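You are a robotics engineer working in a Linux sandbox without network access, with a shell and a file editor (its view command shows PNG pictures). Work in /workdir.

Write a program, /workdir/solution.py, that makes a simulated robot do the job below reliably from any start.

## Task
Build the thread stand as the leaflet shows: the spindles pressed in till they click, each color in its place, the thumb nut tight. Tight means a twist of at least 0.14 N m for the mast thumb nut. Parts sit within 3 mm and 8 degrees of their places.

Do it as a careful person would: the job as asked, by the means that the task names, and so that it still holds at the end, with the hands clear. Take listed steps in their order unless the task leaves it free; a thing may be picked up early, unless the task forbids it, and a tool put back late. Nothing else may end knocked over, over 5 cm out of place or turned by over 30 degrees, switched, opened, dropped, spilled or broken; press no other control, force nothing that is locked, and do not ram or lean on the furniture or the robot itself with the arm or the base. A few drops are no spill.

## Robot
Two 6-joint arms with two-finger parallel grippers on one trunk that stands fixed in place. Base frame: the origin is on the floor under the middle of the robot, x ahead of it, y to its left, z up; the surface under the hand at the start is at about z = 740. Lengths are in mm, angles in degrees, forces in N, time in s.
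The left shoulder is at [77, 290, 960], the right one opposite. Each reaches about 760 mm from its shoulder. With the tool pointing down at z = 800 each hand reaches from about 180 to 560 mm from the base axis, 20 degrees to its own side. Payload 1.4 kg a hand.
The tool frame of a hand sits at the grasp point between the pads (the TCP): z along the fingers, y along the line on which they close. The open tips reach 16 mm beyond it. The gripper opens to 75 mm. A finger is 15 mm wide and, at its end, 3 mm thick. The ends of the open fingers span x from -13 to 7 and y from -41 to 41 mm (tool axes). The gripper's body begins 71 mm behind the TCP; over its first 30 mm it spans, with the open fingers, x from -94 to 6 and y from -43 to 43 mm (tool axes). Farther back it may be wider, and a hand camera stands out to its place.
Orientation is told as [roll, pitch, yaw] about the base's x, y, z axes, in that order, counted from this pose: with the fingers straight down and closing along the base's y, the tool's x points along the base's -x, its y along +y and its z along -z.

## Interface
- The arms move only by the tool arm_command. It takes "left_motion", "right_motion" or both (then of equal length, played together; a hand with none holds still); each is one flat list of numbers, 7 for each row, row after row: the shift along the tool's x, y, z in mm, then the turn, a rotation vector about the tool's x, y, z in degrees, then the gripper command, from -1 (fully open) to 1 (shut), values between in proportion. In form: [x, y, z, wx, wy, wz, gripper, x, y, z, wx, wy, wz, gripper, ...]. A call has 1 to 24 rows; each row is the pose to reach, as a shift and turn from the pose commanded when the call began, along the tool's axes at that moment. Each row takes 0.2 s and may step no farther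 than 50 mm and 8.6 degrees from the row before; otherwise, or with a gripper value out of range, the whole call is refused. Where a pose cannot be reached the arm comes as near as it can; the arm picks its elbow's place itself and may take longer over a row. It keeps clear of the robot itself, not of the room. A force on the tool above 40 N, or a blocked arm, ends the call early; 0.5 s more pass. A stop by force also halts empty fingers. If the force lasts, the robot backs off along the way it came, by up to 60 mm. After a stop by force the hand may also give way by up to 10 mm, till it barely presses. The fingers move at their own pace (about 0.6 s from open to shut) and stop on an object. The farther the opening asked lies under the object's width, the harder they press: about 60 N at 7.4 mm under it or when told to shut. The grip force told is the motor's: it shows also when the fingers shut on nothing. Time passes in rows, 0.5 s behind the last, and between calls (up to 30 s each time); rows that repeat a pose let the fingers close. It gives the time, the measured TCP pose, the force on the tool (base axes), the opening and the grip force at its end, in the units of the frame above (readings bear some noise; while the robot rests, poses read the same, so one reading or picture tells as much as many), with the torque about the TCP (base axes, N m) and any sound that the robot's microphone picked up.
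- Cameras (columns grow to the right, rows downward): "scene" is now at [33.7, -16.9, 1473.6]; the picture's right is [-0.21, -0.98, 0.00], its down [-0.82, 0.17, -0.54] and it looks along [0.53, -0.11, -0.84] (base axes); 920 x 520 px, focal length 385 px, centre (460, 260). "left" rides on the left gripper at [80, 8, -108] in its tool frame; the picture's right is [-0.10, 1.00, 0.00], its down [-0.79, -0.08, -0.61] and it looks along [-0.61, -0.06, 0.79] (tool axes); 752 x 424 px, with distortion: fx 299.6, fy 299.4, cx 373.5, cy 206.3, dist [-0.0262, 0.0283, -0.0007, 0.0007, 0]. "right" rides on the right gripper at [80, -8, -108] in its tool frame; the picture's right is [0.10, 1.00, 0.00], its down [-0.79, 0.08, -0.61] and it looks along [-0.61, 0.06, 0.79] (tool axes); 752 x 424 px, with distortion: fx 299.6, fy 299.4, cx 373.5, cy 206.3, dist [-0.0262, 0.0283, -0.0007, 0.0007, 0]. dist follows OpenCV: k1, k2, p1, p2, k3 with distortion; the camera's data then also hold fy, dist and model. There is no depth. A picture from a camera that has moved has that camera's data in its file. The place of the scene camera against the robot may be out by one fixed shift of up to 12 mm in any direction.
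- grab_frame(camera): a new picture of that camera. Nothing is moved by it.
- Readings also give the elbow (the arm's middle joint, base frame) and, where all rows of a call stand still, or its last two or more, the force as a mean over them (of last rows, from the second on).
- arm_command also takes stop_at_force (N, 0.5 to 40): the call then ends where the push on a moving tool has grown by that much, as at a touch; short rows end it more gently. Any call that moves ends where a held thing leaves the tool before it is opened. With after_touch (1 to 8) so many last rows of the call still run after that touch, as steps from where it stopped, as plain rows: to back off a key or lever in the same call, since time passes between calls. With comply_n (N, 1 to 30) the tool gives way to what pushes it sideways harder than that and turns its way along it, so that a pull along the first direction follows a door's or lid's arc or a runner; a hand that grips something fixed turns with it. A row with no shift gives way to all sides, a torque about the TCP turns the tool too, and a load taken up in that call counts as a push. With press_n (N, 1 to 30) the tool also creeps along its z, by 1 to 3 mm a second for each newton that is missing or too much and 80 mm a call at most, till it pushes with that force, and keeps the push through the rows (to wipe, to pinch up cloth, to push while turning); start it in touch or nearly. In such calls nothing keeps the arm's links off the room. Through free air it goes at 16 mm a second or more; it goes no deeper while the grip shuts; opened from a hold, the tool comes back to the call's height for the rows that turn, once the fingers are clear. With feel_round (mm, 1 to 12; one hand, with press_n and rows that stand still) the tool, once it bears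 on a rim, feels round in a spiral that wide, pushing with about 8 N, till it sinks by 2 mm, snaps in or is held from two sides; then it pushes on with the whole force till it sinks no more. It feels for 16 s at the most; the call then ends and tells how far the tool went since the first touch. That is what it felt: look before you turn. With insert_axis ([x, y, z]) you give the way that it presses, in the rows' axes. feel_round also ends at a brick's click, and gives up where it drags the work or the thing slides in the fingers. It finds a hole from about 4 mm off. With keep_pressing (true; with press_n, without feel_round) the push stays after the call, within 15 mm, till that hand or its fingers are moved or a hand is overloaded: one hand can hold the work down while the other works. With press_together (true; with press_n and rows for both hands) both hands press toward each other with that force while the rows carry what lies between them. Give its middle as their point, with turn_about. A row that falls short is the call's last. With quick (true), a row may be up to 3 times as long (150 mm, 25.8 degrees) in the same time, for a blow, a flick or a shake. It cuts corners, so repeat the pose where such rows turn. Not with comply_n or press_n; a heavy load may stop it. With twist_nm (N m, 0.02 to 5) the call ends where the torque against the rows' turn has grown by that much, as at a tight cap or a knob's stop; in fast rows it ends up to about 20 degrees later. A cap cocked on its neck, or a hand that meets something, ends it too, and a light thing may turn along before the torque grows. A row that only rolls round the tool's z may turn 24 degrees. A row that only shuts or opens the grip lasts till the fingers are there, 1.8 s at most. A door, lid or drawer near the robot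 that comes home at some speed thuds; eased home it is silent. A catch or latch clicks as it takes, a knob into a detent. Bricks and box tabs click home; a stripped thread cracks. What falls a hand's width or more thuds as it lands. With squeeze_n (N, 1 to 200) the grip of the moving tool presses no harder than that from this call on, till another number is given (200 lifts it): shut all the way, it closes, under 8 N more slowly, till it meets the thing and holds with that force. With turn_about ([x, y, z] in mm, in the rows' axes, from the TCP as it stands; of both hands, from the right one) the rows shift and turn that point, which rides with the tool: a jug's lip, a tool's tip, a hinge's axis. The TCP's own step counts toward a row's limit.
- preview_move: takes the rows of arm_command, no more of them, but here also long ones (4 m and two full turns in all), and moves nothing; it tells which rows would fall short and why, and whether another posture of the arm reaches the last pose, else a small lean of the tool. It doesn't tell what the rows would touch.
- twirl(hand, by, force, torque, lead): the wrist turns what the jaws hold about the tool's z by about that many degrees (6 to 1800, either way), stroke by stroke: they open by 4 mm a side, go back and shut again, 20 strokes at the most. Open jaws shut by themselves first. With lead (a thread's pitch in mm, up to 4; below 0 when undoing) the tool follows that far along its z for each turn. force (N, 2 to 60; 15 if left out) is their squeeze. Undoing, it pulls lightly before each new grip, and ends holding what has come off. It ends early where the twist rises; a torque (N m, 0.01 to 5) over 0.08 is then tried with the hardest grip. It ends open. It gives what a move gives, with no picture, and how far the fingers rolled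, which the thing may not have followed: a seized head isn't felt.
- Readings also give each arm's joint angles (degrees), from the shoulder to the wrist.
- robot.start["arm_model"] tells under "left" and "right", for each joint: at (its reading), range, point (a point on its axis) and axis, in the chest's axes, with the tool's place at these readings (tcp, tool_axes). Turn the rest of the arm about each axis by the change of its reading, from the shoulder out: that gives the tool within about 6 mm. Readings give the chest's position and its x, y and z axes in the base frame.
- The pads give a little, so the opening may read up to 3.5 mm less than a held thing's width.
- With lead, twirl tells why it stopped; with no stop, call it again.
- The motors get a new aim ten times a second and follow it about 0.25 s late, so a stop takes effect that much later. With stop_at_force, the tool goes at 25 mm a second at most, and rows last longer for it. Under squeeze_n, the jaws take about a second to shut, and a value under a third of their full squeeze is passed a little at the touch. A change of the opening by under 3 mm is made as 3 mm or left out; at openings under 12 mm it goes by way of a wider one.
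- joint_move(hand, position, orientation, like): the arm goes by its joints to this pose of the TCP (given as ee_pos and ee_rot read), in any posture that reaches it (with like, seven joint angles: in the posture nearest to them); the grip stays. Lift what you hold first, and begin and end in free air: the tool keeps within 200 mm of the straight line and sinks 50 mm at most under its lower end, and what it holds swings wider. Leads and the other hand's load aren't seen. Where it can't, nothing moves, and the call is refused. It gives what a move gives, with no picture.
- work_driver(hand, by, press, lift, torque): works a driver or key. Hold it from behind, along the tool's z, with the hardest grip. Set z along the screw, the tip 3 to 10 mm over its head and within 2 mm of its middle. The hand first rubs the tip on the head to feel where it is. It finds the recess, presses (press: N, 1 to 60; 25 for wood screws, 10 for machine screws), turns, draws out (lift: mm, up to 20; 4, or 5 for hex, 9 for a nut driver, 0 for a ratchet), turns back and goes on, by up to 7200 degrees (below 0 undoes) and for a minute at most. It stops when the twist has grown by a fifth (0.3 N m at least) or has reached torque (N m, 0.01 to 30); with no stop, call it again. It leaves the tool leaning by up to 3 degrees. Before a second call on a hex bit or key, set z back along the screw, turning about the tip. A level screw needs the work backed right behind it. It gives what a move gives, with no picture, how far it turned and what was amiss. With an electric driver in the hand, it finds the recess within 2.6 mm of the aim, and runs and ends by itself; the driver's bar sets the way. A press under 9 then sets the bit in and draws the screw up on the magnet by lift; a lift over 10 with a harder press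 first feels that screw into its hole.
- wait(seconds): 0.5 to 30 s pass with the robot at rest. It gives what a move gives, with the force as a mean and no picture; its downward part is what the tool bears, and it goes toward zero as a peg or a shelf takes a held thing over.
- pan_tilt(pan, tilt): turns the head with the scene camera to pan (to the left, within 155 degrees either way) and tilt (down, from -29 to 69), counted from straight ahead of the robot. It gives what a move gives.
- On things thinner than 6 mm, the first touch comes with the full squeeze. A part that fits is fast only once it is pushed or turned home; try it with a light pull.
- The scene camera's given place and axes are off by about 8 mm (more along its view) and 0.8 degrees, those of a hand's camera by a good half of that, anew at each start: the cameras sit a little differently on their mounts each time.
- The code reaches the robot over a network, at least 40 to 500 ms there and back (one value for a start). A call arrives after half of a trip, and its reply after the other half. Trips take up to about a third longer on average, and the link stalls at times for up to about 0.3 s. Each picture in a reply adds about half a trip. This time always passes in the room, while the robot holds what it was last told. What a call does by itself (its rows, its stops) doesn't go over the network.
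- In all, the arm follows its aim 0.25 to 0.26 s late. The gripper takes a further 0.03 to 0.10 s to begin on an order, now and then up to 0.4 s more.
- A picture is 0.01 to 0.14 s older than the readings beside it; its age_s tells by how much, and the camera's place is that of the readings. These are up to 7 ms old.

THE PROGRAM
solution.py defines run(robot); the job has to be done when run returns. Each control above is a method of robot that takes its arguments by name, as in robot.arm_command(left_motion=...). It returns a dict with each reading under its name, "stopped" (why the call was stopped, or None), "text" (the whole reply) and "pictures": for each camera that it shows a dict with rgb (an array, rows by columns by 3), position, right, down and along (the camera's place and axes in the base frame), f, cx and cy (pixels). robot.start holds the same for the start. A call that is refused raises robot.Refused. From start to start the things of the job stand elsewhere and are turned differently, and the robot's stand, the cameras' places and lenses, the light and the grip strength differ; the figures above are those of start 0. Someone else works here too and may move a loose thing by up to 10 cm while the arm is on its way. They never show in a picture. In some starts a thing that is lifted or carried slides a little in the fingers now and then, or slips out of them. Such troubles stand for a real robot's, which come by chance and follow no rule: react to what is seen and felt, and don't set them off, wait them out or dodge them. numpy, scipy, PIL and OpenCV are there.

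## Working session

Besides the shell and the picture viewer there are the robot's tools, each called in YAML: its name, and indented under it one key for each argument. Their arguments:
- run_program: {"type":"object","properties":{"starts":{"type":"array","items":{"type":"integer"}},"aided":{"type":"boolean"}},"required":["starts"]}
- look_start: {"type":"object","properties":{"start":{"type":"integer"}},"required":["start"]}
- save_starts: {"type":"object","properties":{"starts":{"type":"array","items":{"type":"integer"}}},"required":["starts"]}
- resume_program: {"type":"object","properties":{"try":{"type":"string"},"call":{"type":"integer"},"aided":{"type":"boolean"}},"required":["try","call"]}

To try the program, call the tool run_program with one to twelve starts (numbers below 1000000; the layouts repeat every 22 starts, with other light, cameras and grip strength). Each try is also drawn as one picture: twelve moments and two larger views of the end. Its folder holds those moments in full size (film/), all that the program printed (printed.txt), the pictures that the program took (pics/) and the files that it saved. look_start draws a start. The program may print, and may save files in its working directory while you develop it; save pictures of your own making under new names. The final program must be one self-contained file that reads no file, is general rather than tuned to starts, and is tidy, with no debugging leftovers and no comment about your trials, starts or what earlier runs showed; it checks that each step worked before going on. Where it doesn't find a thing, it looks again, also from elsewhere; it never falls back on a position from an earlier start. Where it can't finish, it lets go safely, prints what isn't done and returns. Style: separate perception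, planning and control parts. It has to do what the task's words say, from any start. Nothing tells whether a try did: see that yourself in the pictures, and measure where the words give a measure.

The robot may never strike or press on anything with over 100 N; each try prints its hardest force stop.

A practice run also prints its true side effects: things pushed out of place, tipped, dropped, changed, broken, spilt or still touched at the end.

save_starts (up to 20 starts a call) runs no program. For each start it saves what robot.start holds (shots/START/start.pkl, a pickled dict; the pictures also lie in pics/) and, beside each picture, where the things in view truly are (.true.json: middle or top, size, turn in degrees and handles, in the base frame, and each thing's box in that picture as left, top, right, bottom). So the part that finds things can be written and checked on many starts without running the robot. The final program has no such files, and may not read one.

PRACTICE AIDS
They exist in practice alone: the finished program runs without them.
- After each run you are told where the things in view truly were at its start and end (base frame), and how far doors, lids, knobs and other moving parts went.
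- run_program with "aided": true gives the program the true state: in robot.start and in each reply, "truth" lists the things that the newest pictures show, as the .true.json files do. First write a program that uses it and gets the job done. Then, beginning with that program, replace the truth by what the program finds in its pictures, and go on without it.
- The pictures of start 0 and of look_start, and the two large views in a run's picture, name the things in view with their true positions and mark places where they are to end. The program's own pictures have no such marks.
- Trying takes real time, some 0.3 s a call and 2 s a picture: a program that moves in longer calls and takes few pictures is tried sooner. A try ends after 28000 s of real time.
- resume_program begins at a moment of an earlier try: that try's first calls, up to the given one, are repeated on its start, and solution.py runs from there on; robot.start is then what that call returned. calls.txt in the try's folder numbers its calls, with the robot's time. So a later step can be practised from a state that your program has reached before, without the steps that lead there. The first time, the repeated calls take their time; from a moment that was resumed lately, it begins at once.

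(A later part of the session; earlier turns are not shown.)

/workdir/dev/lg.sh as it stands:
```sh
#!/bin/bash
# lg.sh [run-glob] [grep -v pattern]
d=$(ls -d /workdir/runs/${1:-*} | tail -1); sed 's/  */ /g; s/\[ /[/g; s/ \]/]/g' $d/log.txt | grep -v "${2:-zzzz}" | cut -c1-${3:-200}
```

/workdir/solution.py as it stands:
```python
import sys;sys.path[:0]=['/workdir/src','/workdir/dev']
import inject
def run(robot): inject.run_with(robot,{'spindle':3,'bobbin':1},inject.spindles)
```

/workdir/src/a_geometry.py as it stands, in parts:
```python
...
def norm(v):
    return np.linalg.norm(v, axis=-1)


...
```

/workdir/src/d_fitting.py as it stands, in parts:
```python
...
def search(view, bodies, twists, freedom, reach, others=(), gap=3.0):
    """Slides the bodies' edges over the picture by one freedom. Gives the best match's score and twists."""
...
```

```bash
cd /workdir; cat src/h_control.py; cat dev/cp.py
```

```text
import numpy as np
from scipy.spatial.transform import Rotation
from a_geometry import *
from b_kinematics import *
from c_things import *
from d_fitting import *
from e_calibration import *
from f_world import *

# ======================================================================== control: the arms


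class Link:
    """The robot's controls, its latest readings, and what its microphone picked up."""

    def __init__(self, robot):
        self.robot, self.readings, self.arms, self.heard = robot, robot.start, [], []

    def call(self, name, **arguments):
        try:
            reply = getattr(self.robot, name)(**arguments)
        except self.robot.Refused as refusal:
            raise Mishap(f"{name} was refused: {refusal}")
        self.heard += [line for line in reply["text"].splitlines() if line.startswith("heard")]
        if "left_ee_pos" in reply:
            self.readings = reply
            for arm in self.arms:
                arm.update()
        return reply

    def view(self, camera):
        return View(self.call("grab_frame", camera=camera)["pictures"][camera])


class Head:
    """The camera on the robot's head, and its pose in the world's frame."""

    def __init__(self, link, camera):
        self.link, self.camera = link, camera

    def view(self):
        """A picture with the arms masked out."""
        view = self.link.view("scene")
        view.camera = self.camera
        for arm in self.link.arms:
            for body in arm.bodies:
                view.blocked |= view.silhouette(*body, grow=8)
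        return view


class Arm:
    """One arm with its gripper and camera. Poses are true poses in the world's frame, but for the reading and the aim.

    snags are the postures at which it was held up by something unforeseen.
    """

    STIFFNESS = np.array([80, 80, 80, 10, 10, 10.0])  # of the joints, in N m per radian

    def __init__(self, link, name):
        self.link, self.name = link, name
        self.side = 1 if name == "left" else -1
        self.chain, self.mount = Chain(self.side), camera_mount(self.side)
        self.held, self.in_hand, self.as_gripped, self.held_width, self.has_slid = None, None, None, 0.0, False
        self.release_opening, self.snags = FULL_OPENING, []
        self.aim, self.grip = self._reading(), -1.0
        self.calibration = Calibration(self.chain, np.eye(4), self.chain.solve(self.aim))
        self.update()
        link.arms.append(self)

    def read(self, key):
        return np.array(self.link.readings[f"{self.name}_{key}"], float)

    def _reading(self):
        return pose(Rotation.from_euler("xyz", self.read("ee_rot"), degrees=True).as_matrix() @ DOWN, self.read("ee_pos"))

    def update(self):
        self.reading, self.opening = self._reading(), float(self.read("grip_width"))
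        self.posture = self.chain.nearest(self.reading)
        self.calibration.follow(self.posture)
        self.tool = self.calibration.true_pose(self.reading)
        if self.held:
            self.held.T = self.tool @ self.in_hand

    def hold(self, part, in_hand):
        self.held, self.in_hand, self.as_gripped, self.held_width, self.has_slid = part, in_hand, in_hand, self.opening, False
        self.update()

    def check_hold(self):
        if self.held and self.opening < self.held_width / 3:
            part, self.held = self.held, None
            part.lose()
            raise Mishap(f"the {part.name} slipped out of the {self.name} hand")

    @property
    def shape(self):
        return hand_shape(self.side, round(self.opening))

    @property
    def bodies(self):
        """The hand and the forearm: their shapes and poses."""
        elbow, wrist = apply(self.calibration.robot_base, self.chain.forward(self.posture)[1][2:4])
        return [(self.shape, self.tool), (FOREARM, pose(swing(Z, wrist - elbow), elbow))]

    @property
    def shoulder(self):
        return apply(self.calibration.robot_base, self.chain.points[0])

    def postures_for(self, tools):
        return self.chain.solve(self.calibration.reading_for(tools, rounds=2))

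    def tools_at(self, postures):
        return nudged(self.calibration.robot_base @ self.chain.forward(postures)[0], self.calibration.error(postures))

    def view(self):
        """A picture from the hand's camera, with the gripper masked out."""
        view = self.link.view(self.name)
        view.camera = self.tool @ self.mount
        view.blocked |= view.silhouette(gripper_shape(round(self.opening)), self.tool, grow=3)
        return view

    def play(self, aims, **options):
        """Sends the arm through these aims, one row each. Gives the reason if it was stopped on the way."""
        aims = self.chain.forward(self.chain.nearest(np.asarray(aims)))[0]
        for first in range(0, len(aims), 24):
            stopped = self._send(inverse(self.aim) @ aims[first:first + 24], **options)
            self.aim = aims[first:first + 24][-1]
            if stopped:
                if self.held:
                    self._send(pose(p=np.zeros((4, 3))))  # fingers that have lost their hold shut meanwhile
                self.aim = self.reading
                self.jump(self.reading)
            self.check_hold()
            if stopped:
                return stopped
        return None

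    def _send(self, rows, **options):
        rows = np.c_[place_of(rows), turn_of(axes_of(rows)), np.full(len(rows), self.grip)]
        reply = self.link.call("arm_command", **{self.name + "_motion": rows.ravel().tolist()}, **options)
        return reply["stopped"] or ("a pose is out of reach" if "out of reach" in reply["text"] else None)

    def must_play(self, aims, **options):
        stopped = self.play(aims, **options)
        if stopped:
            self.snags.append(self.posture)
            raise Mishap(f"the {self.name} arm was stopped: {stopped}")

    def jump(self, reading):
        """Goes by the joints to a reading, which also makes the commanded pose known exactly."""
        q = self.chain.nearest(reading)
        reading = self.chain.forward(q)[0]
        angles = Rotation.from_matrix(axes_of(reading) @ DOWN).as_euler("xyz", degrees=True)
        reply = self.link.call("joint_move", hand=self.name, position=place_of(reading).tolist(),
                               orientation=angles.tolist(), like=[q[0], q[1], 0.0, *q[2:]])
        self.aim = self.reading if reply["stopped"] else reading

    def follow(self, route):
        """Goes through the postures after the first, straight in the joints."""
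        start = self.chain.nearest(self.aim)
        for end in route[1:]:
            way = self.chain.forward(np.linspace(start, end, 21))[0]
            moves = difference(way[1:], way[:-1])
            length = 20 * max(norm(moves[:, :3]).max() / 40, norm(moves[:, 3:]).max() / 7.5)
            pieces = int(length / 14) + 1
            shares = np.concatenate([(piece + eased(length / pieces)) / pieces for piece in range(pieces)])
            for postures in np.split(start + np.outer(shares, end - start), pieces):
                self.must_play(self.chain.forward(postures)[0])
            start = end

    def nudge(self, twist, pace=8.0):
        """Moves the aim by a twist in the robot's axes, in rows of pace mm at most."""
        shares = eased(max(norm(twist[:3]), 4 * norm(twist[3:])) / pace)
        self.must_play(nudged(self.aim, np.outer(shares, twist)))

    def glide(self, T, pace=8.0):
        """Sends the tool straight to T."""
        self.nudge(difference(self.calibration.reading_for(T), self.aim), pace)

    def relax(self):
        """Takes the push off what the hand touches."""
        self.nudge(difference(self.reading, self.aim), pace=5.0)

    @property
    def lead(self):
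        """The pose that fine moves go by: that of the held part, else that of the tool."""
        return self.held.T if self.held else self.tool

    def correct(self, twist, pace=3.0):
        """Moves the aim by as much as should give the lead this twist."""
        target = moved(self.tool, twist, place_of(self.lead))
        self.nudge(difference(self.calibration.reading_for(target), self.reading), pace)

    def shift(self, by, pace=8.0):
        self.correct(np.r_[by, 0, 0, 0], pace)

    def settle(self, T, across=0.6, along=2.0, tries=6):
        """Corrects the aim till the lead is at T."""
        for _ in range(tries):
            miss = difference(T, self.lead)
            if norm(miss[:2]) < across and abs(miss[2]) < along and norm(miss[3:]) < 0.8:
                break
            if norm(miss[:3]) > 45:
                raise Mishap(f"the {self.name} hand isn't where it was sent")
            self.correct(miss * (0.8, 0.8, 0.6, 0.7, 0.7, 0.7))

    def loaded(self, aims, forces):
        """The aims at which the soft joints push with these forces while the lead stays where the given aims have it."""
        q = self.chain.nearest(aims)
        T, points, axes = self.chain.forward(q)
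        levers = np.cross(axes, place_of(T @ inverse(self.tool) @ self.lead)[..., None, :] - points) / 1000
        torques = (levers * (forces @ axes_of(self.calibration.robot_base))[..., None, :]).sum(-1)
        return self.chain.forward(q + np.degrees(torques / self.STIFFNESS))[0]

    def open_to(self, opening, then=()):
        self.grip = float(np.clip(1 - 2 * opening / FULL_OPENING, -1, 1))
        self.must_play([self.aim, *then])

    def close(self, force, then=()):
        self.grip = 1.0
        self.must_play([self.aim, self.aim, *then], squeeze_n=force)

    def close_and_twist(self, force, aims, torque):
        """Grips and goes through the aims. Tells whether the torque against their turn grew to this."""
        self.grip = 1.0
        return "torque" in (self.play([self.aim, self.aim, *aims], squeeze_n=force, twist_nm=torque) or "")
"load a checkpoint offline"
import sys,glob,types
sys.path[:0]=['/workdir/src','/workdir/dev']
from n_job import *
import tracing,n_job
tracing.STATE['file']=sys.stdout
class Dummy:
    Refused=Exception;start={}
def load(run,n):
    d=sorted(glob.glob(f'/workdir/runs/{run}'))[-1]
    job=tracing.restore(Dummy(),f'{d}/cp_{n}.pkl')
    for a in job.world.arms: a.snags=getattr(a,'snags',[])
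    return job,job.world
def names(world,*without):
    return ['table','board','bearers','base']+['clutter']*len(world.clutter)+['trunk','beyond']+[p.name for p in world.placed(*without)]+[a.name+x for a in world.arms if a not in without for x in(' hand',' forearm')]
def show_gaps(arm,world,q):
    obs=[(*s,0.) for s in world.supports()]+world.obstacles(arm,arm.held);T=arm.tools_at(q[None]);fg=forearm_gaps(arm,q[None],obs)[:,0]
    print(q.round(),'slack %.0f'%arm.chain.slack(q),place_of(T[0]).round(),[(n,round(float(arm.shape.gaps(T,o,w,40.)[0])),round(float(f)),d) for n,(o,w,d),f in zip(names(world,arm,arm.held),obs,fg) if min(arm.shape.gaps(T,o,w,40.)[0],f)<20+d])
def why(arm,world,part,T,tool,opening,rise):
    hand=hand_shape(arm.side,opening);wo=[part,*world.arms];obs=[(*s,0) for s in world.supports()]+world.obstacles(*wo)
    for n,st in (('at',tool),('back',backed(tool,50)),('up',shifted(tool,rise*Z)),('back20',backed(tool,20))):
        q=arm.postures_for(st[None]);print(n,q[0].round(),'slack %.1f'%arm.chain.slack(q)[0],'self %.1f'%hand.gaps(st[None],part.shape,T,9.)[0],'fore %.0f'%forearm_gaps(arm,q,obs).min(),[(k,round(float(g),1)) for k,(o,w,d) in zip(names(world,*wo),obs) if (g:=hand.gaps(st[None],o,w,9.)[0])<9])
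```

```bash
cd /workdir; export OMP_NUM_THREADS=1; python3 dev/build.py; du -sh runs; df -h /workdir | tail -1
```

```text
unused: []
2910 lines; longest 135
2.8G	runs
/dev/vda        252G  5.4G   76G   7% /
```

run_program:
  starts: [78,79]

```text
start 78: the program ran to its end; ended at 1488 s after 708 calls; force stops 0; side effects: none; picture: runs/038_start78/film.png
truly, at the start (base frame, mm): cone holder middle [566.0, 285.0, 765.0], turned -12.0 degrees; red thread cone middle [377.0, 120.0, 769.0], turned -10.0 degrees; cone holder middle [531.0, 463.0, 754.0], turned 47.0 degrees; yellow thread cone middle [611.0, -264.0, 780.0], turned 107.0 degrees; cone holder middle [391.0, 372.0, 754.0], turned -38.0 degrees; blue thread cone middle [538.0, -266.0, 780.0], turned -72.0 degrees; square mast middle [638.0, 264.0, 765.0], turned 46.0 degrees; guide bar middle [627.0, -120.0, 763.0], turned -90.0 degrees; wound bobbin middle [628.0, 105.0, 757.0], turned -90.0 degrees; spindle middle [473.0, 332.0, 797.0], turned -90.0 degrees; spindle middle [473.0, 290.0, 797.0], turned -90.0 degrees; spindle middle [473.0, 248.0, 797.0], turned -90.0 degrees; mast thumb nut middle [430.0, -180.0, 758.0], turned -59.0 degrees; thread stand base middle [505.0, 80.0, 771.0], turned -90.0 degrees; thread stand parts board middle [558.0, 80.0, 753.0], turned -90.0 degrees; jar sealer middle [365.0, 880.0, 970.0], turned 0.0 degrees
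truly, at the end (base frame, mm): cone holder middle [477.0, 5.0, 788.0], turned -46.0 degrees; red thread cone middle [477.0, 155.0, 807.0], turned 0.0 degrees; cone holder middle [477.0, 155.0, 788.0], turned 12.0 degrees; yellow thread cone middle [478.0, 79.0, 807.0], turned 137.0 degrees; cone holder middle [477.0, 80.0, 788.0], turned -74.0 degrees; blue thread cone middle [478.0, 5.0, 807.0], turned -32.0 degrees; square mast middle [542.0, 80.0, 866.0], turned -3.0 degrees; guide bar middle [511.0, 82.0, 955.0], turned -93.0 degrees; wound bobbin middle [542.0, 1.0, 779.0], turned -92.0 degrees; spindle middle [477.0, 155.0, 799.0], turned -110.0 degrees; spindle middle [478.0, 80.0, 799.0], turned -120.0 degrees; spindle middle [478.0, 5.0, 799.0], turned -121.0 degrees; mast thumb nut middle [542.0, 80.0, 966.0], turned -147.0 degrees
The thread stand is built.

start 79: the program ran to its end; ended at 1846 s after 750 calls; force stops 0; side effects: none; picture: runs/038_start79/film.png
truly, at the start (base frame, mm): cone holder middle [488.0, 368.0, 754.0], turned -175.0 degrees; red thread cone middle [340.0, -406.0, 759.0], turned -57.0 degrees; cone holder middle [610.0, 314.0, 765.0], turned -179.0 degrees; yellow thread cone middle [586.0, -351.0, 780.0], turned 28.0 degrees; cone holder middle [696.0, 94.0, 754.0], turned -76.0 degrees; blue thread cone middle [327.0, -194.0, 759.0], turned 91.0 degrees; square mast middle [588.0, 165.0, 765.0], turned 48.0 degrees; guide bar middle [577.0, -220.0, 763.0], turned -90.0 degrees; wound bobbin middle [324.0, 89.0, 746.0], turned 42.0 degrees; spindle middle [423.0, 232.0, 797.0], turned -90.0 degrees; spindle middle [423.0, 190.0, 797.0], turned -90.0 degrees; spindle middle [423.0, 148.0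, 797.0], turned -90.0 degrees; mast thumb nut middle [340.0, 10.0, 747.0], turned 62.0 degrees; thread stand base middle [454.0, -20.0, 771.0], turned -90.0 degrees; thread stand parts board middle [508.0, -20.0, 753.0], turned -90.0 degrees
truly, at the end (base frame, mm): red thread cone middle [426.0, 55.0, 807.0], turned -35.0 degrees; cone holder middle [427.0, -19.0, 788.0], turned 151.0 degrees; yellow thread cone middle [427.0, -19.0, 807.0], turned 67.0 degrees; cone holder middle [426.0, -94.0, 788.0], turned -99.0 degrees; blue thread cone middle [425.0, -95.0, 807.0], turned -78.0 degrees; square mast middle [491.0, -19.0, 866.0], turned -93.0 degrees; guide bar middle [461.0, -17.0, 955.0], turned -93.0 degrees; wound bobbin middle [490.0, -100.0, 779.0], turned 43.0 degrees; spindle middle [427.0, -19.0, 799.0], turned -110.0 degrees; spindle middle [426.0, -94.0, 799.0], turned -110.0 degrees; mast thumb nut middle [491.0, -19.0, 966.0], turned -72.0 degrees; jar sealer middle [315.0, 780.0, 970.0], turned 0.0 degrees; canning lid middle [530.0, 680.0, 951.0], turned -10.0 degrees; new plum jam jar middle [530.0, 680.0, 896.0], turned -10.0 degrees
truly, parts that move: jar sealer pump slides from 0 (shut) to 40 (open) mm: -0 at the start, -0 to -0 on the way, -0 at the end; jar sealer head slides from 0 (shut) to 36 (open) mm: 0.2 at the start, 0.2 to 0.2 on the way, 0.2 at the end
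The thread stand is built.
```

View /workdir/runs/038_start79/film.png

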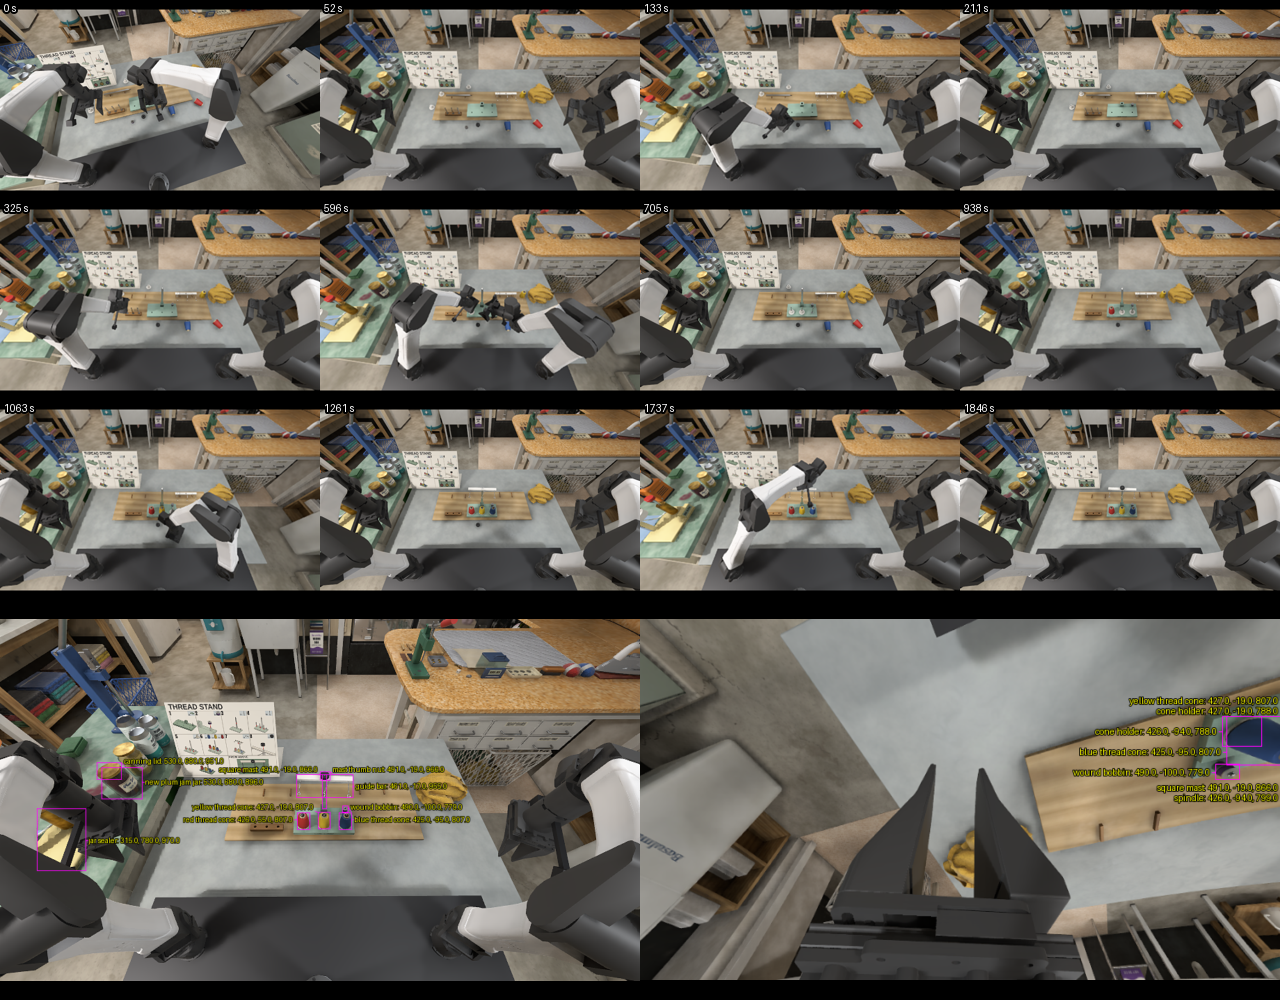

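```bash
cd /workdir; cp solution.py dev/built_038.py; ls runs/037_start1 | head -30; dev/lg.sh 037_start1 "look" 190 | awk -F'[# ]' '$2>=98 && $2<236' | grep -v recognise | head -70
```

```text
calls.txt
cp_1094.pkl
cp_167.pkl
cp_235.pkl
cp_256.pkl
cp_300.pkl
cp_466.pkl
cp_57.pkl
cp_574.pkl
cp_635.pkl
cp_75.pkl
cp_779.pkl
cp_918.pkl
cp_967.pkl
film.png
log.txt
printed.txt
solution.py
#98 PLAN spindle [-75. 119. 6.] left final=False cost 6.6 az3 tilt23 lean0 hold az180 tilt70 lean0 to [-179. 455. -3.]
#101 WEAK find spindle sup 0.40 n 146 err[0.9 -0.1 -0.5] tilt 92.7/91
#101 fit spindle [24] 0.39/134 [0.2 -1.1 -0. -0. 0. -0.1] err[0.9 -0.3 -0.5] tilt 92.7/91 base [0. 0.2 0.]
#103 fit spindle [25] 0.47/138 [0.3 0.1 -0.2 -0. 0.1 0.3] err[1.2 -0.1 -0.8] tilt 92.6/91 base [0. 0.2 0.]
#107 closed spindle w 6.4 g 49.8 off [1.5 0.3 0.6 -0.1 -0. 0.]
#113 fit spindle [26] 0.65/40 [0.3 -0.2 -0.3 -2.8 -1.7 -0.2] err[-0.5 1.3 -2.] tilt 89.5/91 base [0. 0.2 0.]
#119 set_down spindle err[0.8 1.4 -1.3] tilt 92.8/93
#130 PLAN spindle [-163. 427. -4.] left final=True cost 8.3 az121 tilt32 lean0 hold az0 tilt61 lean0 to [-25. 75. 18.]
#134 fit spindle [30] 0.48/148 [-2.6 1.4 -0. 0. 0. 0.6] err[-2.5 1.6 -0.4] tilt 92.9/93 base [0. 0.2 0.]
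#136 fit spindle [31] 0.46/160 [0.1 -0.1 0.1 -0. -0. 0.2] err[-2.4 1.5 -0.3] tilt 92.9/93 base [0. 0.2 0.]
#140 closed spindle w 7.0 g 50.1 off [-0.6 -0.3 0.6 -0.1 0.1 -0.1]
#142 fit spindle [32] 0.56/122 [0.3 -0.5 -0.6 0.7 0.4 -0.2] err[-2.1 1.1 -0.4] tilt 94.1/94 base [0. 0.2 0.]
#150 fit spindle [33, 34] 0.59/120 0.59/116 [-0.8 0.4 0.5 0.1 -0.1 0.] err[0.2 0.3 0.7] tilt 0.9/0 base [0.1 0.2 0.]
#150 measured 2 2 0.39
#150 line_up spindle miss [-0.5 -4.7 -12. 0.7 0.6 0.] 
#156 fit spindle [35, 36] 0.57/122 0.65/120 [-0.2 0.2 0.7 0.4 0.6 0.] err[0.1 0.6 1.2] tilt 1.0/1 base [0. 0.2 0.]
#156 measured 2 2 0.38
#156 line_up spindle miss [0.4 0.3 0.4 -0.3 -0.9 0.] 
#164 bear off[-1.1 0.6 12.1 0.2 0.6 0.1] push[-0.2 -0.2 -2.3] F[0.1 0.3 1.1] w7.0
#165 bear off[-0.9 0.4 10. 0.2 0.5 0.5] push[-0.7 0.4 -1.6] F[1. -0.3 -0.9] w7.0
#166 pressed off[-6.3 2.8 1.2 0.6 2.5 0.6] push[-2.2 1. -0.4] F[0. -1.5 0.7] w7.0 None
#167 MISHAP arm_command was refused: row 19 steps farther than a row can; nothing moved @ call < _send < play < click_in < put_in < install
#171 base 0.7351042742650943 [-2.1 0.98 0. 0. 0. 1.12]
#174 fit spindle [37] 0.58/123 [-0.2 -0.4 0.2 2.8 -5. -0.3] err[0.2 1.1 1.7] tilt 85.7/86 base [-1.3 1. 0.8]
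#180 set_down spindle err[0.3 2.7 2.4] tilt 93.4/93
#184 base 0.7260594163997985 [-2.26 1.03 0. 0. 0. 1.25]
#190 PLAN spindle [-243. 7. -3.] left final=True cost 8.1 az-149 tilt26 lean-0 hold az0 tilt67 lean0 to [-29. 75. 18.]
#196 fit spindle [40] 0.51/154 [0.4 0.3 0.1 -0. 0. -0.6] err[0.5 1.1 2.2] tilt 93.4/93 base [-2. 1.3 1.2]
#198 fit spindle [41] 0.51/167 [-0.2 1. -0. -0. 0. 0.6] err[0.4 2.1 2.2] tilt 93.4/93 base [-2. 1.3 1.2]
#202 closed spindle w 6.7 g 49.7 off [-1.1 0.1 0.6 0.1 0.2 -0.1]
#204 fit spindle [42] 0.54/128 [-0.3 0. -1.4 -1.5 2.7 0.1] err[0.1 1.5 0.3] tilt 96.8/94 base [-2. 1.6 1.2]
#208 WEAK find spindle sup 0.39 n 163 err[0.1 1.7 0.4] tilt 0.4/3
#211 fit spindle [43, 44] 0.39/129 0.58/122 [-0.3 0.4 -0.7 -0.4 -0.8 0.] err[0.1 1.3 0.3] tilt 3.8/3 base [-2.1 1.1 1.3]
#211 measured 2 2 0.38
#211 line_up spindle miss [-0.5 4.1 -12.7 1.9 3.4 0.] 
#219 fit spindle [45, 46] 0.44/129 0.61/122 [-0.1 0.2 -0.6 -0.3 -0.5 0.] err[-0.4 0.7 0.7] tilt 0.2/1 base [-2.2 1.5 1.3]
#219 measured 2 2 0.38
#219 line_up spindle miss [-2.4 -0.9 -1. -0.1 -0.2 -0.] 
#229 bear off[-0.6 1.2 10.8 0.3 0.4 0.1] push[-1.9 0.9 -0.9] F[2.1 -0.2 0.6] w7.0
#230 ! arm_command heard: snap
#230 pressed off[-4.7 2.7 -0.4 1.1 2.3 0.2] push[-6.2 3.4 2.7] F[2.4 -1.8 2.2] w7.0 None
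#235 fit spindle [47, 48] 0.69/125 0.70/118 [0. -0.1 0.3 -0.3 0. 0.] err[0.4 1. 0.9] tilt 0.3/0 base [-2.8 1.6 1.5]
#235 seated spindle [0.05 -0.07 0.26 -0.32 0.02 0.] 0.717110986508732 0.6969262883215812 [0.06 -0.1 0.27 -0.42 0.01 0.01]
#235 STEP spindle clock 558.4 real 566 cpu 68
```

```bash
cd /workdir; for s in 2 15; do echo == $s; dev/lg.sh 037_start$s "look" 150 | awk -F'[# ]' '$2>=60' | grep "STEP\|MISHAP\|INJECT\|PLAN\|pressed\|SURE\|heard" | sed 's/ @ .*//; s/recognise //; s/sup \[[^]]*\]//' | cut -c1-140 | head -75; done
```

```text
== 2
#64 INJECT drop spindle [80. 103. 284.]
#65 ! arm_command heard: thud
#66 MISHAP the spindle slipped out of the left hand
#73 spindle [18]  lvl True lead 0.76 ev 96 SURE [-11. 81. 25.] err[-0.5 0. -0.4] tilt 93.0/93
#73 PLAN spindle [-11. 81. 25.] left final=False cost 6.2 az16 tilt3 lean0 hold az180 tilt90 lean0 to [-159. 194. -3.]
#210 spindle [62]  lvl True lead 1.00 ev 29 SURE [171. -175. -4.] err[202.3 -342.6 -50.5] tilt 93.0/0
#210 PLAN spindle [171. -175. -4.] None
#210 MISHAP no hand can get at the spindle
#219 spindle [63]  lvl True lead 0.51 ev 68 SURE [-138. 218. -4.] err[-0.8 0.6 0.6] tilt 93.0/93
#219 PLAN spindle [-138. 218. -4.] left final=True cost 8.4 az-116 tilt29 lean0 hold az0 tilt64 lean0 to [-25. 75. 18.]
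#244 ! arm_command heard: snap
#244 pressed off[-6.5 4. 0. 1.7 1.9 0.2] push[-2.2 1.5 0.1] F[2.8 -2. -0.2] w6.8 None
#249 STEP spindle clock 661.6 real 636 cpu 123
#254 PLAN spindle [-31. 210. 47.] left final=True cost 0.3 az-10 tilt35 lean0 hold az0 tilt35 lean0 to [-28. 2. 18.]
#266 INJECT drop spindle [40. 199. 135.]
#268 MISHAP the spindle slipped out of the left hand
#383 MISHAP the spindle doesn't show anywhere
#410 spindle [123, 124, 125]  lvl False lead 0.60 ev 139 SURE [6. 214. 14.] err[-0.3 0.7 0.2] tilt 77.9/78
#410 PLAN spindle [6. 214. 14.] left final=False cost 5.1 az128 tilt15 lean8 hold az180 tilt90 lean0 to [-159. 194. -3.]
#441 spindle [129, 130, 131]  lvl True lead 0.86 ev 186 SURE [-143. 220. -5.] err[0.3 1.3 0.5] tilt 92.9/93
#441 PLAN spindle [-143. 220. -5.] left final=True cost 8.3 az-119 tilt32 lean0 hold az0 tilt61 lean0 to [-28. 2. 18.]
#470 pressed off[-4.4 4. 0.9 1.3 1.6 0.1] push[-3.1 2.3 0.7] F[1.5 -1.9 -0.8] w6.8 None
#471 MISHAP arm_command was refused: row 19 steps farther than a row can; nothing moved
#485 ! arm_command heard: snap
#485 pressed off[-6.7 5.1 -0.1 1.2 1.6 -0.6] push[-3.1 2.2 1.2] F[2.8 -4.3 -0.8] w6.8 None
#490 STEP spindle clock 1294.4 real 1391 cpu 240
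#495 PLAN spindle [-31. 168. 47.] left final=True cost 0.6 az-20 tilt35 lean0 hold az0 tilt35 lean0 to [-38. -67. 18.]
#508 INJECT drop spindle [23. -53. 130.]
#510 MISHAP the spindle slipped out of the left hand
#533 spindle [150, 151]  lvl False lead 0.61 ev 89 SURE [-1. -13. 23.] err[-0.2 0.4 -0.4] tilt 84.1/85
#533 PLAN spindle [-1. -13. 23.] None
#533 MISHAP no hand can get at the spindle
#622 spindle [180, 181, 182]  lvl False lead 0.30 ev 105 SURE [-2. -14. 24.] err[-1.2 -0.9 1.1] tilt 82.3/85
#622 PLAN spindle [-2. -14. 24.] right final=False cost 22.4 az72 tilt32 lean16 hold az167 tilt83 lean60 to [-176. -386. -3.]
#639 MISHAP the fingers missed the spindle
#752 spindle [221, 222, 223]  lvl False lead 0.79 ev 134 SURE [8. -38. 22.] err[-0.3 -0.7 -0.3] tilt 82.8/83
#752 PLAN spindle [8. -38. 22.] right final=False cost 22.4 az100 tilt19 lean12 hold az170 tilt79 lean40 to [-176. -386. -3.]
#791 spindle [228, 229, 230]  lvl True lead 0.68 ev 195 SURE [-161. -356. -4.] err[0.3 1.2 -0.2] tilt 93.0/93
#791 PLAN spindle [-161. -356. -4.] right final=False cost 5.2 az154 tilt12 lean10 hold az0 tilt100 lean0 to [-176. -333. -3.]
#823 spindle [234, 235, 236]  lvl True lead 0.57 ev 238 SURE [-161. -359. -4.] err[0.6 0.2 0.7] tilt 93.0/93
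#823 PLAN spindle [-161. -359. -4.] right final=True cost 7.8 az120 tilt38 lean0 hold az0 tilt55 lean0 to [-38. -66. 18.]
#853 pressed off[-5.5 -2.7 -0.9 -1.5 1.9 0.] push[-0.5 -0.2 -1.] F[0. 0.2 1.3] w6.8 a pose is out of reach
#858 STEP spindle clock 2285.6 real 2508 cpu 425
#864 PLAN bobbin [-121. -75. -5.] right final=True cost 0.8 az60 tilt25 lean0 hold az0 tilt25 lean0 to [23. -71. 22.]
#877 INJECT drop bobbin [-123. -77. 54.]
#879 MISHAP the bobbin slipped out of the right hand
#900 bobbin [254]  lvl True lead 0.35 ev 96 SURE [-121. -76. -5.] err[0.2 -1.3 -0.2] tilt 0.0/0
#900 PLAN bobbin [-121. -76. -5.] right final=True cost 0.8 az60 tilt25 lean0 hold az0 tilt25 lean0 to [23. -70. 22.]
#938 STEP bobbin clock 2463.2 real 2711 cpu 445
== 15
#69 INJECT drop spindle [11. 100. 109.]
#71 MISHAP the spindle slipped out of the left hand
#127 spindle [32, 33, 34]  lvl True lead 0.50 ev 106 SURE [-28. 137. 7.] err[0.2 -0.2 -0.2] tilt 92.8/93
#127 PLAN spindle [-28. 137. 7.] left final=False cost 23.1 az-93 tilt10 lean-6 hold az-180 tilt90 lean-40 to [-143. 185. -3.]
#201 spindle [52, 53, 54]  lvl True lead 0.71 ev 223 SURE [-163. 160. -5.] err[-3.2 -2.3 -0.6] tilt 93.0/93
#201 PLAN spindle [-163. 160. -5.] left final=False cost 5.7 az-52 tilt10 lean-10 hold az180 tilt90 lean0 to [-65. 543. -3.]
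#369 spindle [105, 106, 107]  lvl False lead 0.07 ev 148 SURE [238. 397. -1.] err[282.6 -117.8 2.6] tilt 88.9/93
#369 PLAN spindle [238. 397. -1.] None
#369 MISHAP no hand can get at the spindle
#376 spindle [108]  lvl True lead 0.92 ev 68 SURE [-31. 210. 47.] err[-2.9 -1.5 0.7] tilt 0.2/0
#429 spindle [127]  lvl True lead 0.23 ev 29 SURE [-78. 91. -5.] err[-49.4 -79.5 -50.6] tilt 93.0/0
#429 PLAN spindle [-78. 91. -5.] None
#558 spindle [166, 167, 168]  lvl True lead 0.05 ev 157 SURE [241. 422. -4.] err[285.2 -92.6 -0.4] tilt 92.8/93
#558 PLAN bobbin [-134. 52. -5.] left final=False cost 1.0 az-60 tilt25 lean0 hold az0 tilt25 lean0 to [-52. 436. -11.]
#586 MISHAP the spindle isn't where it was
#595 bobbin [173, 174]  lvl True lead 0.57 ev 227 SURE [-46. 438. -4.] err[-5.8 -2.4 0.9] tilt 0.7/0
#699 spindle [210, 211, 212]  lvl True lead 0.75 ev 195 SURE [-52. 511. -4.] err[-7.4 -3.8 -0.1] tilt 93.1/93
#699 PLAN spindle [-52. 511. -4.] left final=True cost 8.3 az118 tilt26 lean0 hold az0 tilt67 lean0 to [-58. 30. 18.]
#732 ! arm_command heard: snap
#732 pressed off[-3.3 4.6 0.1 1.3 0.9 0.] push[-2.1 2.9 -0.] F[1.5 -2.3 0.8] w6.8 None
#737 STEP spindle clock 1807.4 real 1906 cpu 397
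#743 PLAN spindle [-31. 210. 47.] left final=True cost 1.0 az-30 tilt40 lean0 hold az0 tilt40 lean0 to [-43. -40. 18.]
#755 INJECT drop spindle [-31. 208. 127.]
#757 MISHAP the spindle slipped out of the left hand
#764 spindle [225]  lvl True lead 0.29 ev 65 SURE [74. 377. -4.] err[-6.3 -1.2 -0.3] tilt 93.1/93
#764 PLAN spindle [74. 377. -4.] None
#771 spindle [226, 227]  lvl True lead 0.67 ev 129 SURE [75. 377. -4.] err[-5.7 -1.3 -0.4] tilt 93.1/93
#771 PLAN cone holder [54. 397. 3.] left final=False cost 0.9 az-30 tilt35 lean-0 hold az0 tilt35 lean0 to [10. 515. -11.]
#795 PLAN spindle [75. 377. -4.] left final=False cost 21.0 az15 tilt3 lean3 hold az-0 tilt90 lean-60 to [-145. 545. -3.]
#826 spindle [235]  lvl True lead 0.54 ev 66 SURE [-148. 520. -4.] err[-5.5 -3.5 0.5] tilt 92.9/93
#826 PLAN spindle [-148. 520. -4.] left final=True cost 10.3 az180 tilt26 lean-0 hold az0 tilt67 lean0 to [-44. -38. 18.]
#860 pressed off[-9.3 10.2 -4.7 3.5 2.2 0.3] push[-0.6 1.2 -2.2] F[-1. 1. 4.1] w6.8 None
#861 MISHAP arm_command was refused: row 18 steps farther than a row can; nothing moved
#866 MISHAP the spindle doesn't show in the hand
#868 MISHAP the spindle doesn't show in the hand
#885 cone holder [246]  lvl True lead 0.74 ev 112 SURE [14. 517. 3.] err[-5.7 -1.8 0.2] tilt 0.1/0
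#887 spindle [247]  lvl True lead 1.00 ev 74 SURE [-204. 66. 28.] err[-0.8 1.1 -5.2] tilt 1.0/0
#887 PLAN spindle [-204. 66. 28.] right final=True cost 0.7 az62 tilt36 lean1 hold az0 tilt35 lean0 to [-43. -40. 18.]
#929 pressed off[-4.4 -1.2 5.5 -0.5 1. -0.2] push[-0.8 -0.2 -1.3] F[1.4 -0.2 2.8] w6.7 None
#930 pressed off[-4.2 -0.9 5. -0.2 0.7 -0.2] push[-0.6 -0.1 -2.1] F[1.4 -0.9 4.6] w6.7 None
#931 pressed off[-5.3 -1. 1.2 -0.2 1.2 -0.2] push[-1.9 -0.6 -0.] F[2.9 0. -1.3] w6.7 None
#936 STEP spindle clock 2213.4 real 2490 cpu 454
#941 PLAN spindle [-31. 168. 47.] right final=True cost 0.5 az50 tilt35 lean0 hold az0 tilt35 lean0 to [-25. -111. 18.]
#954 INJECT drop spindle [-10. 138. 138.]
#955 ! arm_command heard: thud
#956 MISHAP the spindle slipped out of the right hand
#972 spindle [266, 267]  lvl False lead 0.62 ev 106 SURE [-85. 129. 2.] err[-3.2 -2.9 0.5] tilt 102.3/103
#972 PLAN spindle [-85. 129. 2.] left final=False cost 5.0 az-52 tilt23 lean-19 hold az180 tilt90 lean0 to [-144. 112. -3.]
#995 spindle [271]  lvl True lead 0.66 ev 61 SURE [-156. 142. -4.] err[-4.3 -2.4 0.8] tilt 93.1/93
#995 PLAN spindle [-156. 142. -4.] right final=True cost 10.8 az-56 tilt26 lean-0 hold az0 tilt67 lean0 to [-27. -113. 18.]
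#1029 ! arm_command heard: snap
#1029 pressed off[-7.3 -1.5 -0.4 -0. 2.9 0.9] push[-2.3 -0.3 -0.1] F[2.5 1.5 -0.9] w6.8 None
#1034 STEP spindle clock 2431.3 real 2778 cpu 484
#1039 PLAN bobbin [-46. 438. -4.] left final=False cost 0.4 az0 tilt26 lean0 hold az0 tilt25 lean0 to [-139. 158. -11.]
#1062 bobbin [284]  lvl True lead 0.54 ev 108 SURE [-137. 154. -5.] err[-2.5 -2.5 -0.] tilt 0.0/0
#1062 PLAN bobbin [-137. 154. -5.] right final=True cost 0.9 az60 tilt25 lean-0 hold az0 tilt25 lean0 to [31. -107. 22.]
#1079 INJECT drop bobbin [-150. 141. 79.]
#1080 ! arm_command heard: thud
#1081 MISHAP the bobbin slipped out of the right hand
#1095 bobbin [288, 289, 290]  lvl True lead 0.65 ev 282 SURE [-153. 139. -5.] err[-2.8 -2.9 0.2] tilt 0.1/0
#1095 PLAN bobbin [-153. 139. -5.] right final=True cost 0.9 az70 tilt25 lean-0 hold az0 tilt25 lean0 to [31. -107. 22.]
#1139 STEP bobbin clock 2648.1 real 3015 cpu 504
```

```bash
cd /workdir; cat > /tmp/rs.py <<'E'
import re,glob,sys
import numpy as np
T,F=[],[]
for f in sorted(glob.glob('runs/03*/log.txt')):
    for l in open(f):
        m=re.search(r'recognise spindle \[.*?\] sup \[(.*?)\] lvl (\w+) lead (\S+) ev (\d+) (\S+) \[(.*?)\] err\[(.*?)\] tilt (\S+)/(\S+)',l)
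        if m:
            s=[float(x) for x in m[1].split()];e=np.linalg.norm([float(x) for x in m[7].split()])
            if float(m[8])<30: continue
            (T if e<12 else F).append((len(s),sorted(s)[-2] if len(s)>1 else s[0],float(m[3]),int(m[4]),m[2][0]))
for n in (1,2,3):
    for nm,L in(('true',T),('false',F)):
        x=sorted([t[1:] for t in L if t[0]==n],key=lambda t:t[2],reverse=nm=='false')
        print(n,nm,len(x),' '.join('%.2f/%.2f/%d%s'%t for t in x[:14]))
E
python3 /tmp/rs.py; dev/lg.sh 037_start15 look 150 | grep " base 0\|PLAN\|closed" | awk -F'[# ]' '$2>60 && $2<700' | cut -c1-110; dev/lg.sh 037_start2 look 150 | awk -F'[# ]' '$2>=850 && $2<859'
```

```text
1 true 51 0.30/0.00/0T 0.34/0.00/0T 0.32/0.00/0T 0.32/0.00/0T 0.37/0.00/0T 0.35/0.00/0T 0.35/0.00/0T 0.22/0.36/5F 0.24/0.10/9F 0.38/0.17/28T 0.42/0.39/30F 0.43/0.41/31F 0.44/0.49/32F 0.44/0.40/32F
1 false 328 0.45/0.15/51T 0.44/0.02/50T 0.46/0.12/49T 0.45/0.06/48T 0.49/0.18/48T 0.46/0.08/48T 0.43/0.14/48T 0.47/0.17/48F 0.48/0.25/48F 0.44/0.06/47T 0.46/0.05/47T 0.43/0.05/47T 0.46/0.16/47T 0.46/0.11/46T
2 true 36 0.45/0.60/64F 0.40/0.28/65F 0.42/0.84/66F 0.40/0.67/66F 0.45/0.56/67F 0.44/0.67/68F 0.45/0.63/69F 0.44/0.56/71F 0.44/0.58/71F 0.45/0.41/74F 0.41/0.69/75F 0.47/0.40/79F 0.39/0.30/84T 0.45/0.45/88F
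2 false 184 0.44/0.06/99T 0.43/0.10/97T 0.45/0.03/97T 0.39/0.04/95T 0.41/0.06/95T 0.46/0.00/94T 0.41/0.06/94T 0.40/0.07/89T 0.43/0.00/88T 0.44/0.01/88F 0.40/0.02/88T 0.45/0.15/87F 0.50/0.26/86F 0.41/0.14/86T
3 true 31 0.45/0.66/89F 0.46/0.65/90F 0.46/0.70/92F 0.43/0.56/93F 0.45/0.70/99F 0.46/0.66/100F 0.48/0.30/105F 0.46/0.71/105F 0.54/0.50/106T 0.47/0.52/106F 0.39/0.65/107F 0.47/0.73/115F 0.46/0.52/129F 0.50/0.61/129F
3 false 93 0.49/0.05/157T 0.46/0.07/150T 0.49/0.07/148F 0.47/0.01/144F 0.46/0.14/138T 0.41/0.01/132T 0.45/0.07/132F 0.47/0.06/127F 0.43/0.02/125T 0.50/0.05/120F 0.41/0.02/116T 0.44/0.04/116F 0.42/0.01/109T 0.40/0.14/107T
#65 closed spindle w 6.5 g 53.8 off [0.9 -0.7 1.2 -0.1 -0.3 -0.1]
#74 base 0.8009190507620462 [1.09 0.04 0. 0. 0. -0.13]
#75 base 0.7997607218272915 [1.08 0.07 0. 0. 0. -0.12]
#127 PLAN spindle [-28. 137. 7.] left final=False cost 23.1 az-93 tilt10 lean-6 hold az-180 tilt90 lean-40 to 
#139 closed spindle w 6.6 g 53.9 off [-2.4 -7.1 2.6 -1.6 0.3 0.5]
#201 PLAN spindle [-163. 160. -5.] left final=False cost 5.7 az-52 tilt10 lean-10 hold az180 tilt90 lean0 to [
#213 closed spindle w 6.5 g 54.4 off [0.4 0.1 0.8 -0.1 0.1 -0.3]
#369 PLAN spindle [238. 397. -1.] None
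#373 base 0.7514079825012684 [-13.7 -35.67 0. -0. -0. 11.89]
#374 base 0.7512899451233673 [-13.68 -35.76 0. 0. 0. 11.94]
#429 PLAN spindle [-78. 91. -5.] None
#433 base 0.7499921921246218 [-13.67 -35.79 -0. 0. -0. 11.94]
#558 PLAN bobbin [-134. 52. -5.] left final=False cost 1.0 az-60 tilt25 lean0 hold az0 tilt25 lean0 to [-52. 4
#570 closed bobbin w 19.7 g 16.4 off [0.2 -1.4 0. 0.1 -0.3 0.]
#589 base 0.7447779518373778 [-13.67 -35.79 0. 0. 0. 11.95]
#590 base 0.7445576376850036 [-13.68 -35.76 0. 0. 0. 11.93]
#699 PLAN spindle [-52. 511. -4.] left final=True cost 8.3 az118 tilt26 lean0 hold az0 tilt67 lean0 to [-58. 3
#850 bear off[-0.3 0. 8.8 -0.3 0.2 -0.1] push[-2.7 -2.4 1.] F[1.8 2. -1.5] w6.8
#851 ! arm_command right hand out of reach, approached as far as the arm can: row 12 (row 12: the arm would meet the robot's body; short by 4.0 mm and
#853 pressed off[-5.5 -2.7 -0.9 -1.5 1.9 0.] push[-0.5 -0.2 -1.] F[0. 0.2 1.3] w6.8 a pose is out of reach
#858 fit spindle [244, 245] 0.67/121 0.60/110 [-0.2 0.1 0.3 0.1 0.2 -0.] err[0.9 -2.1 0.9] tilt 0.2/0 base [-14.7 8.8 -0.3]
#858 seated spindle [-0.17 0.09 0.26 0.14 0.15 -0.01] 0.6599672039338906 0.6640936373610065 [-0.16 0.09 0.24 0.11 0.2 -0.02]
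#858 STEP spindle clock 2285.6 real 2508 cpu 425
```

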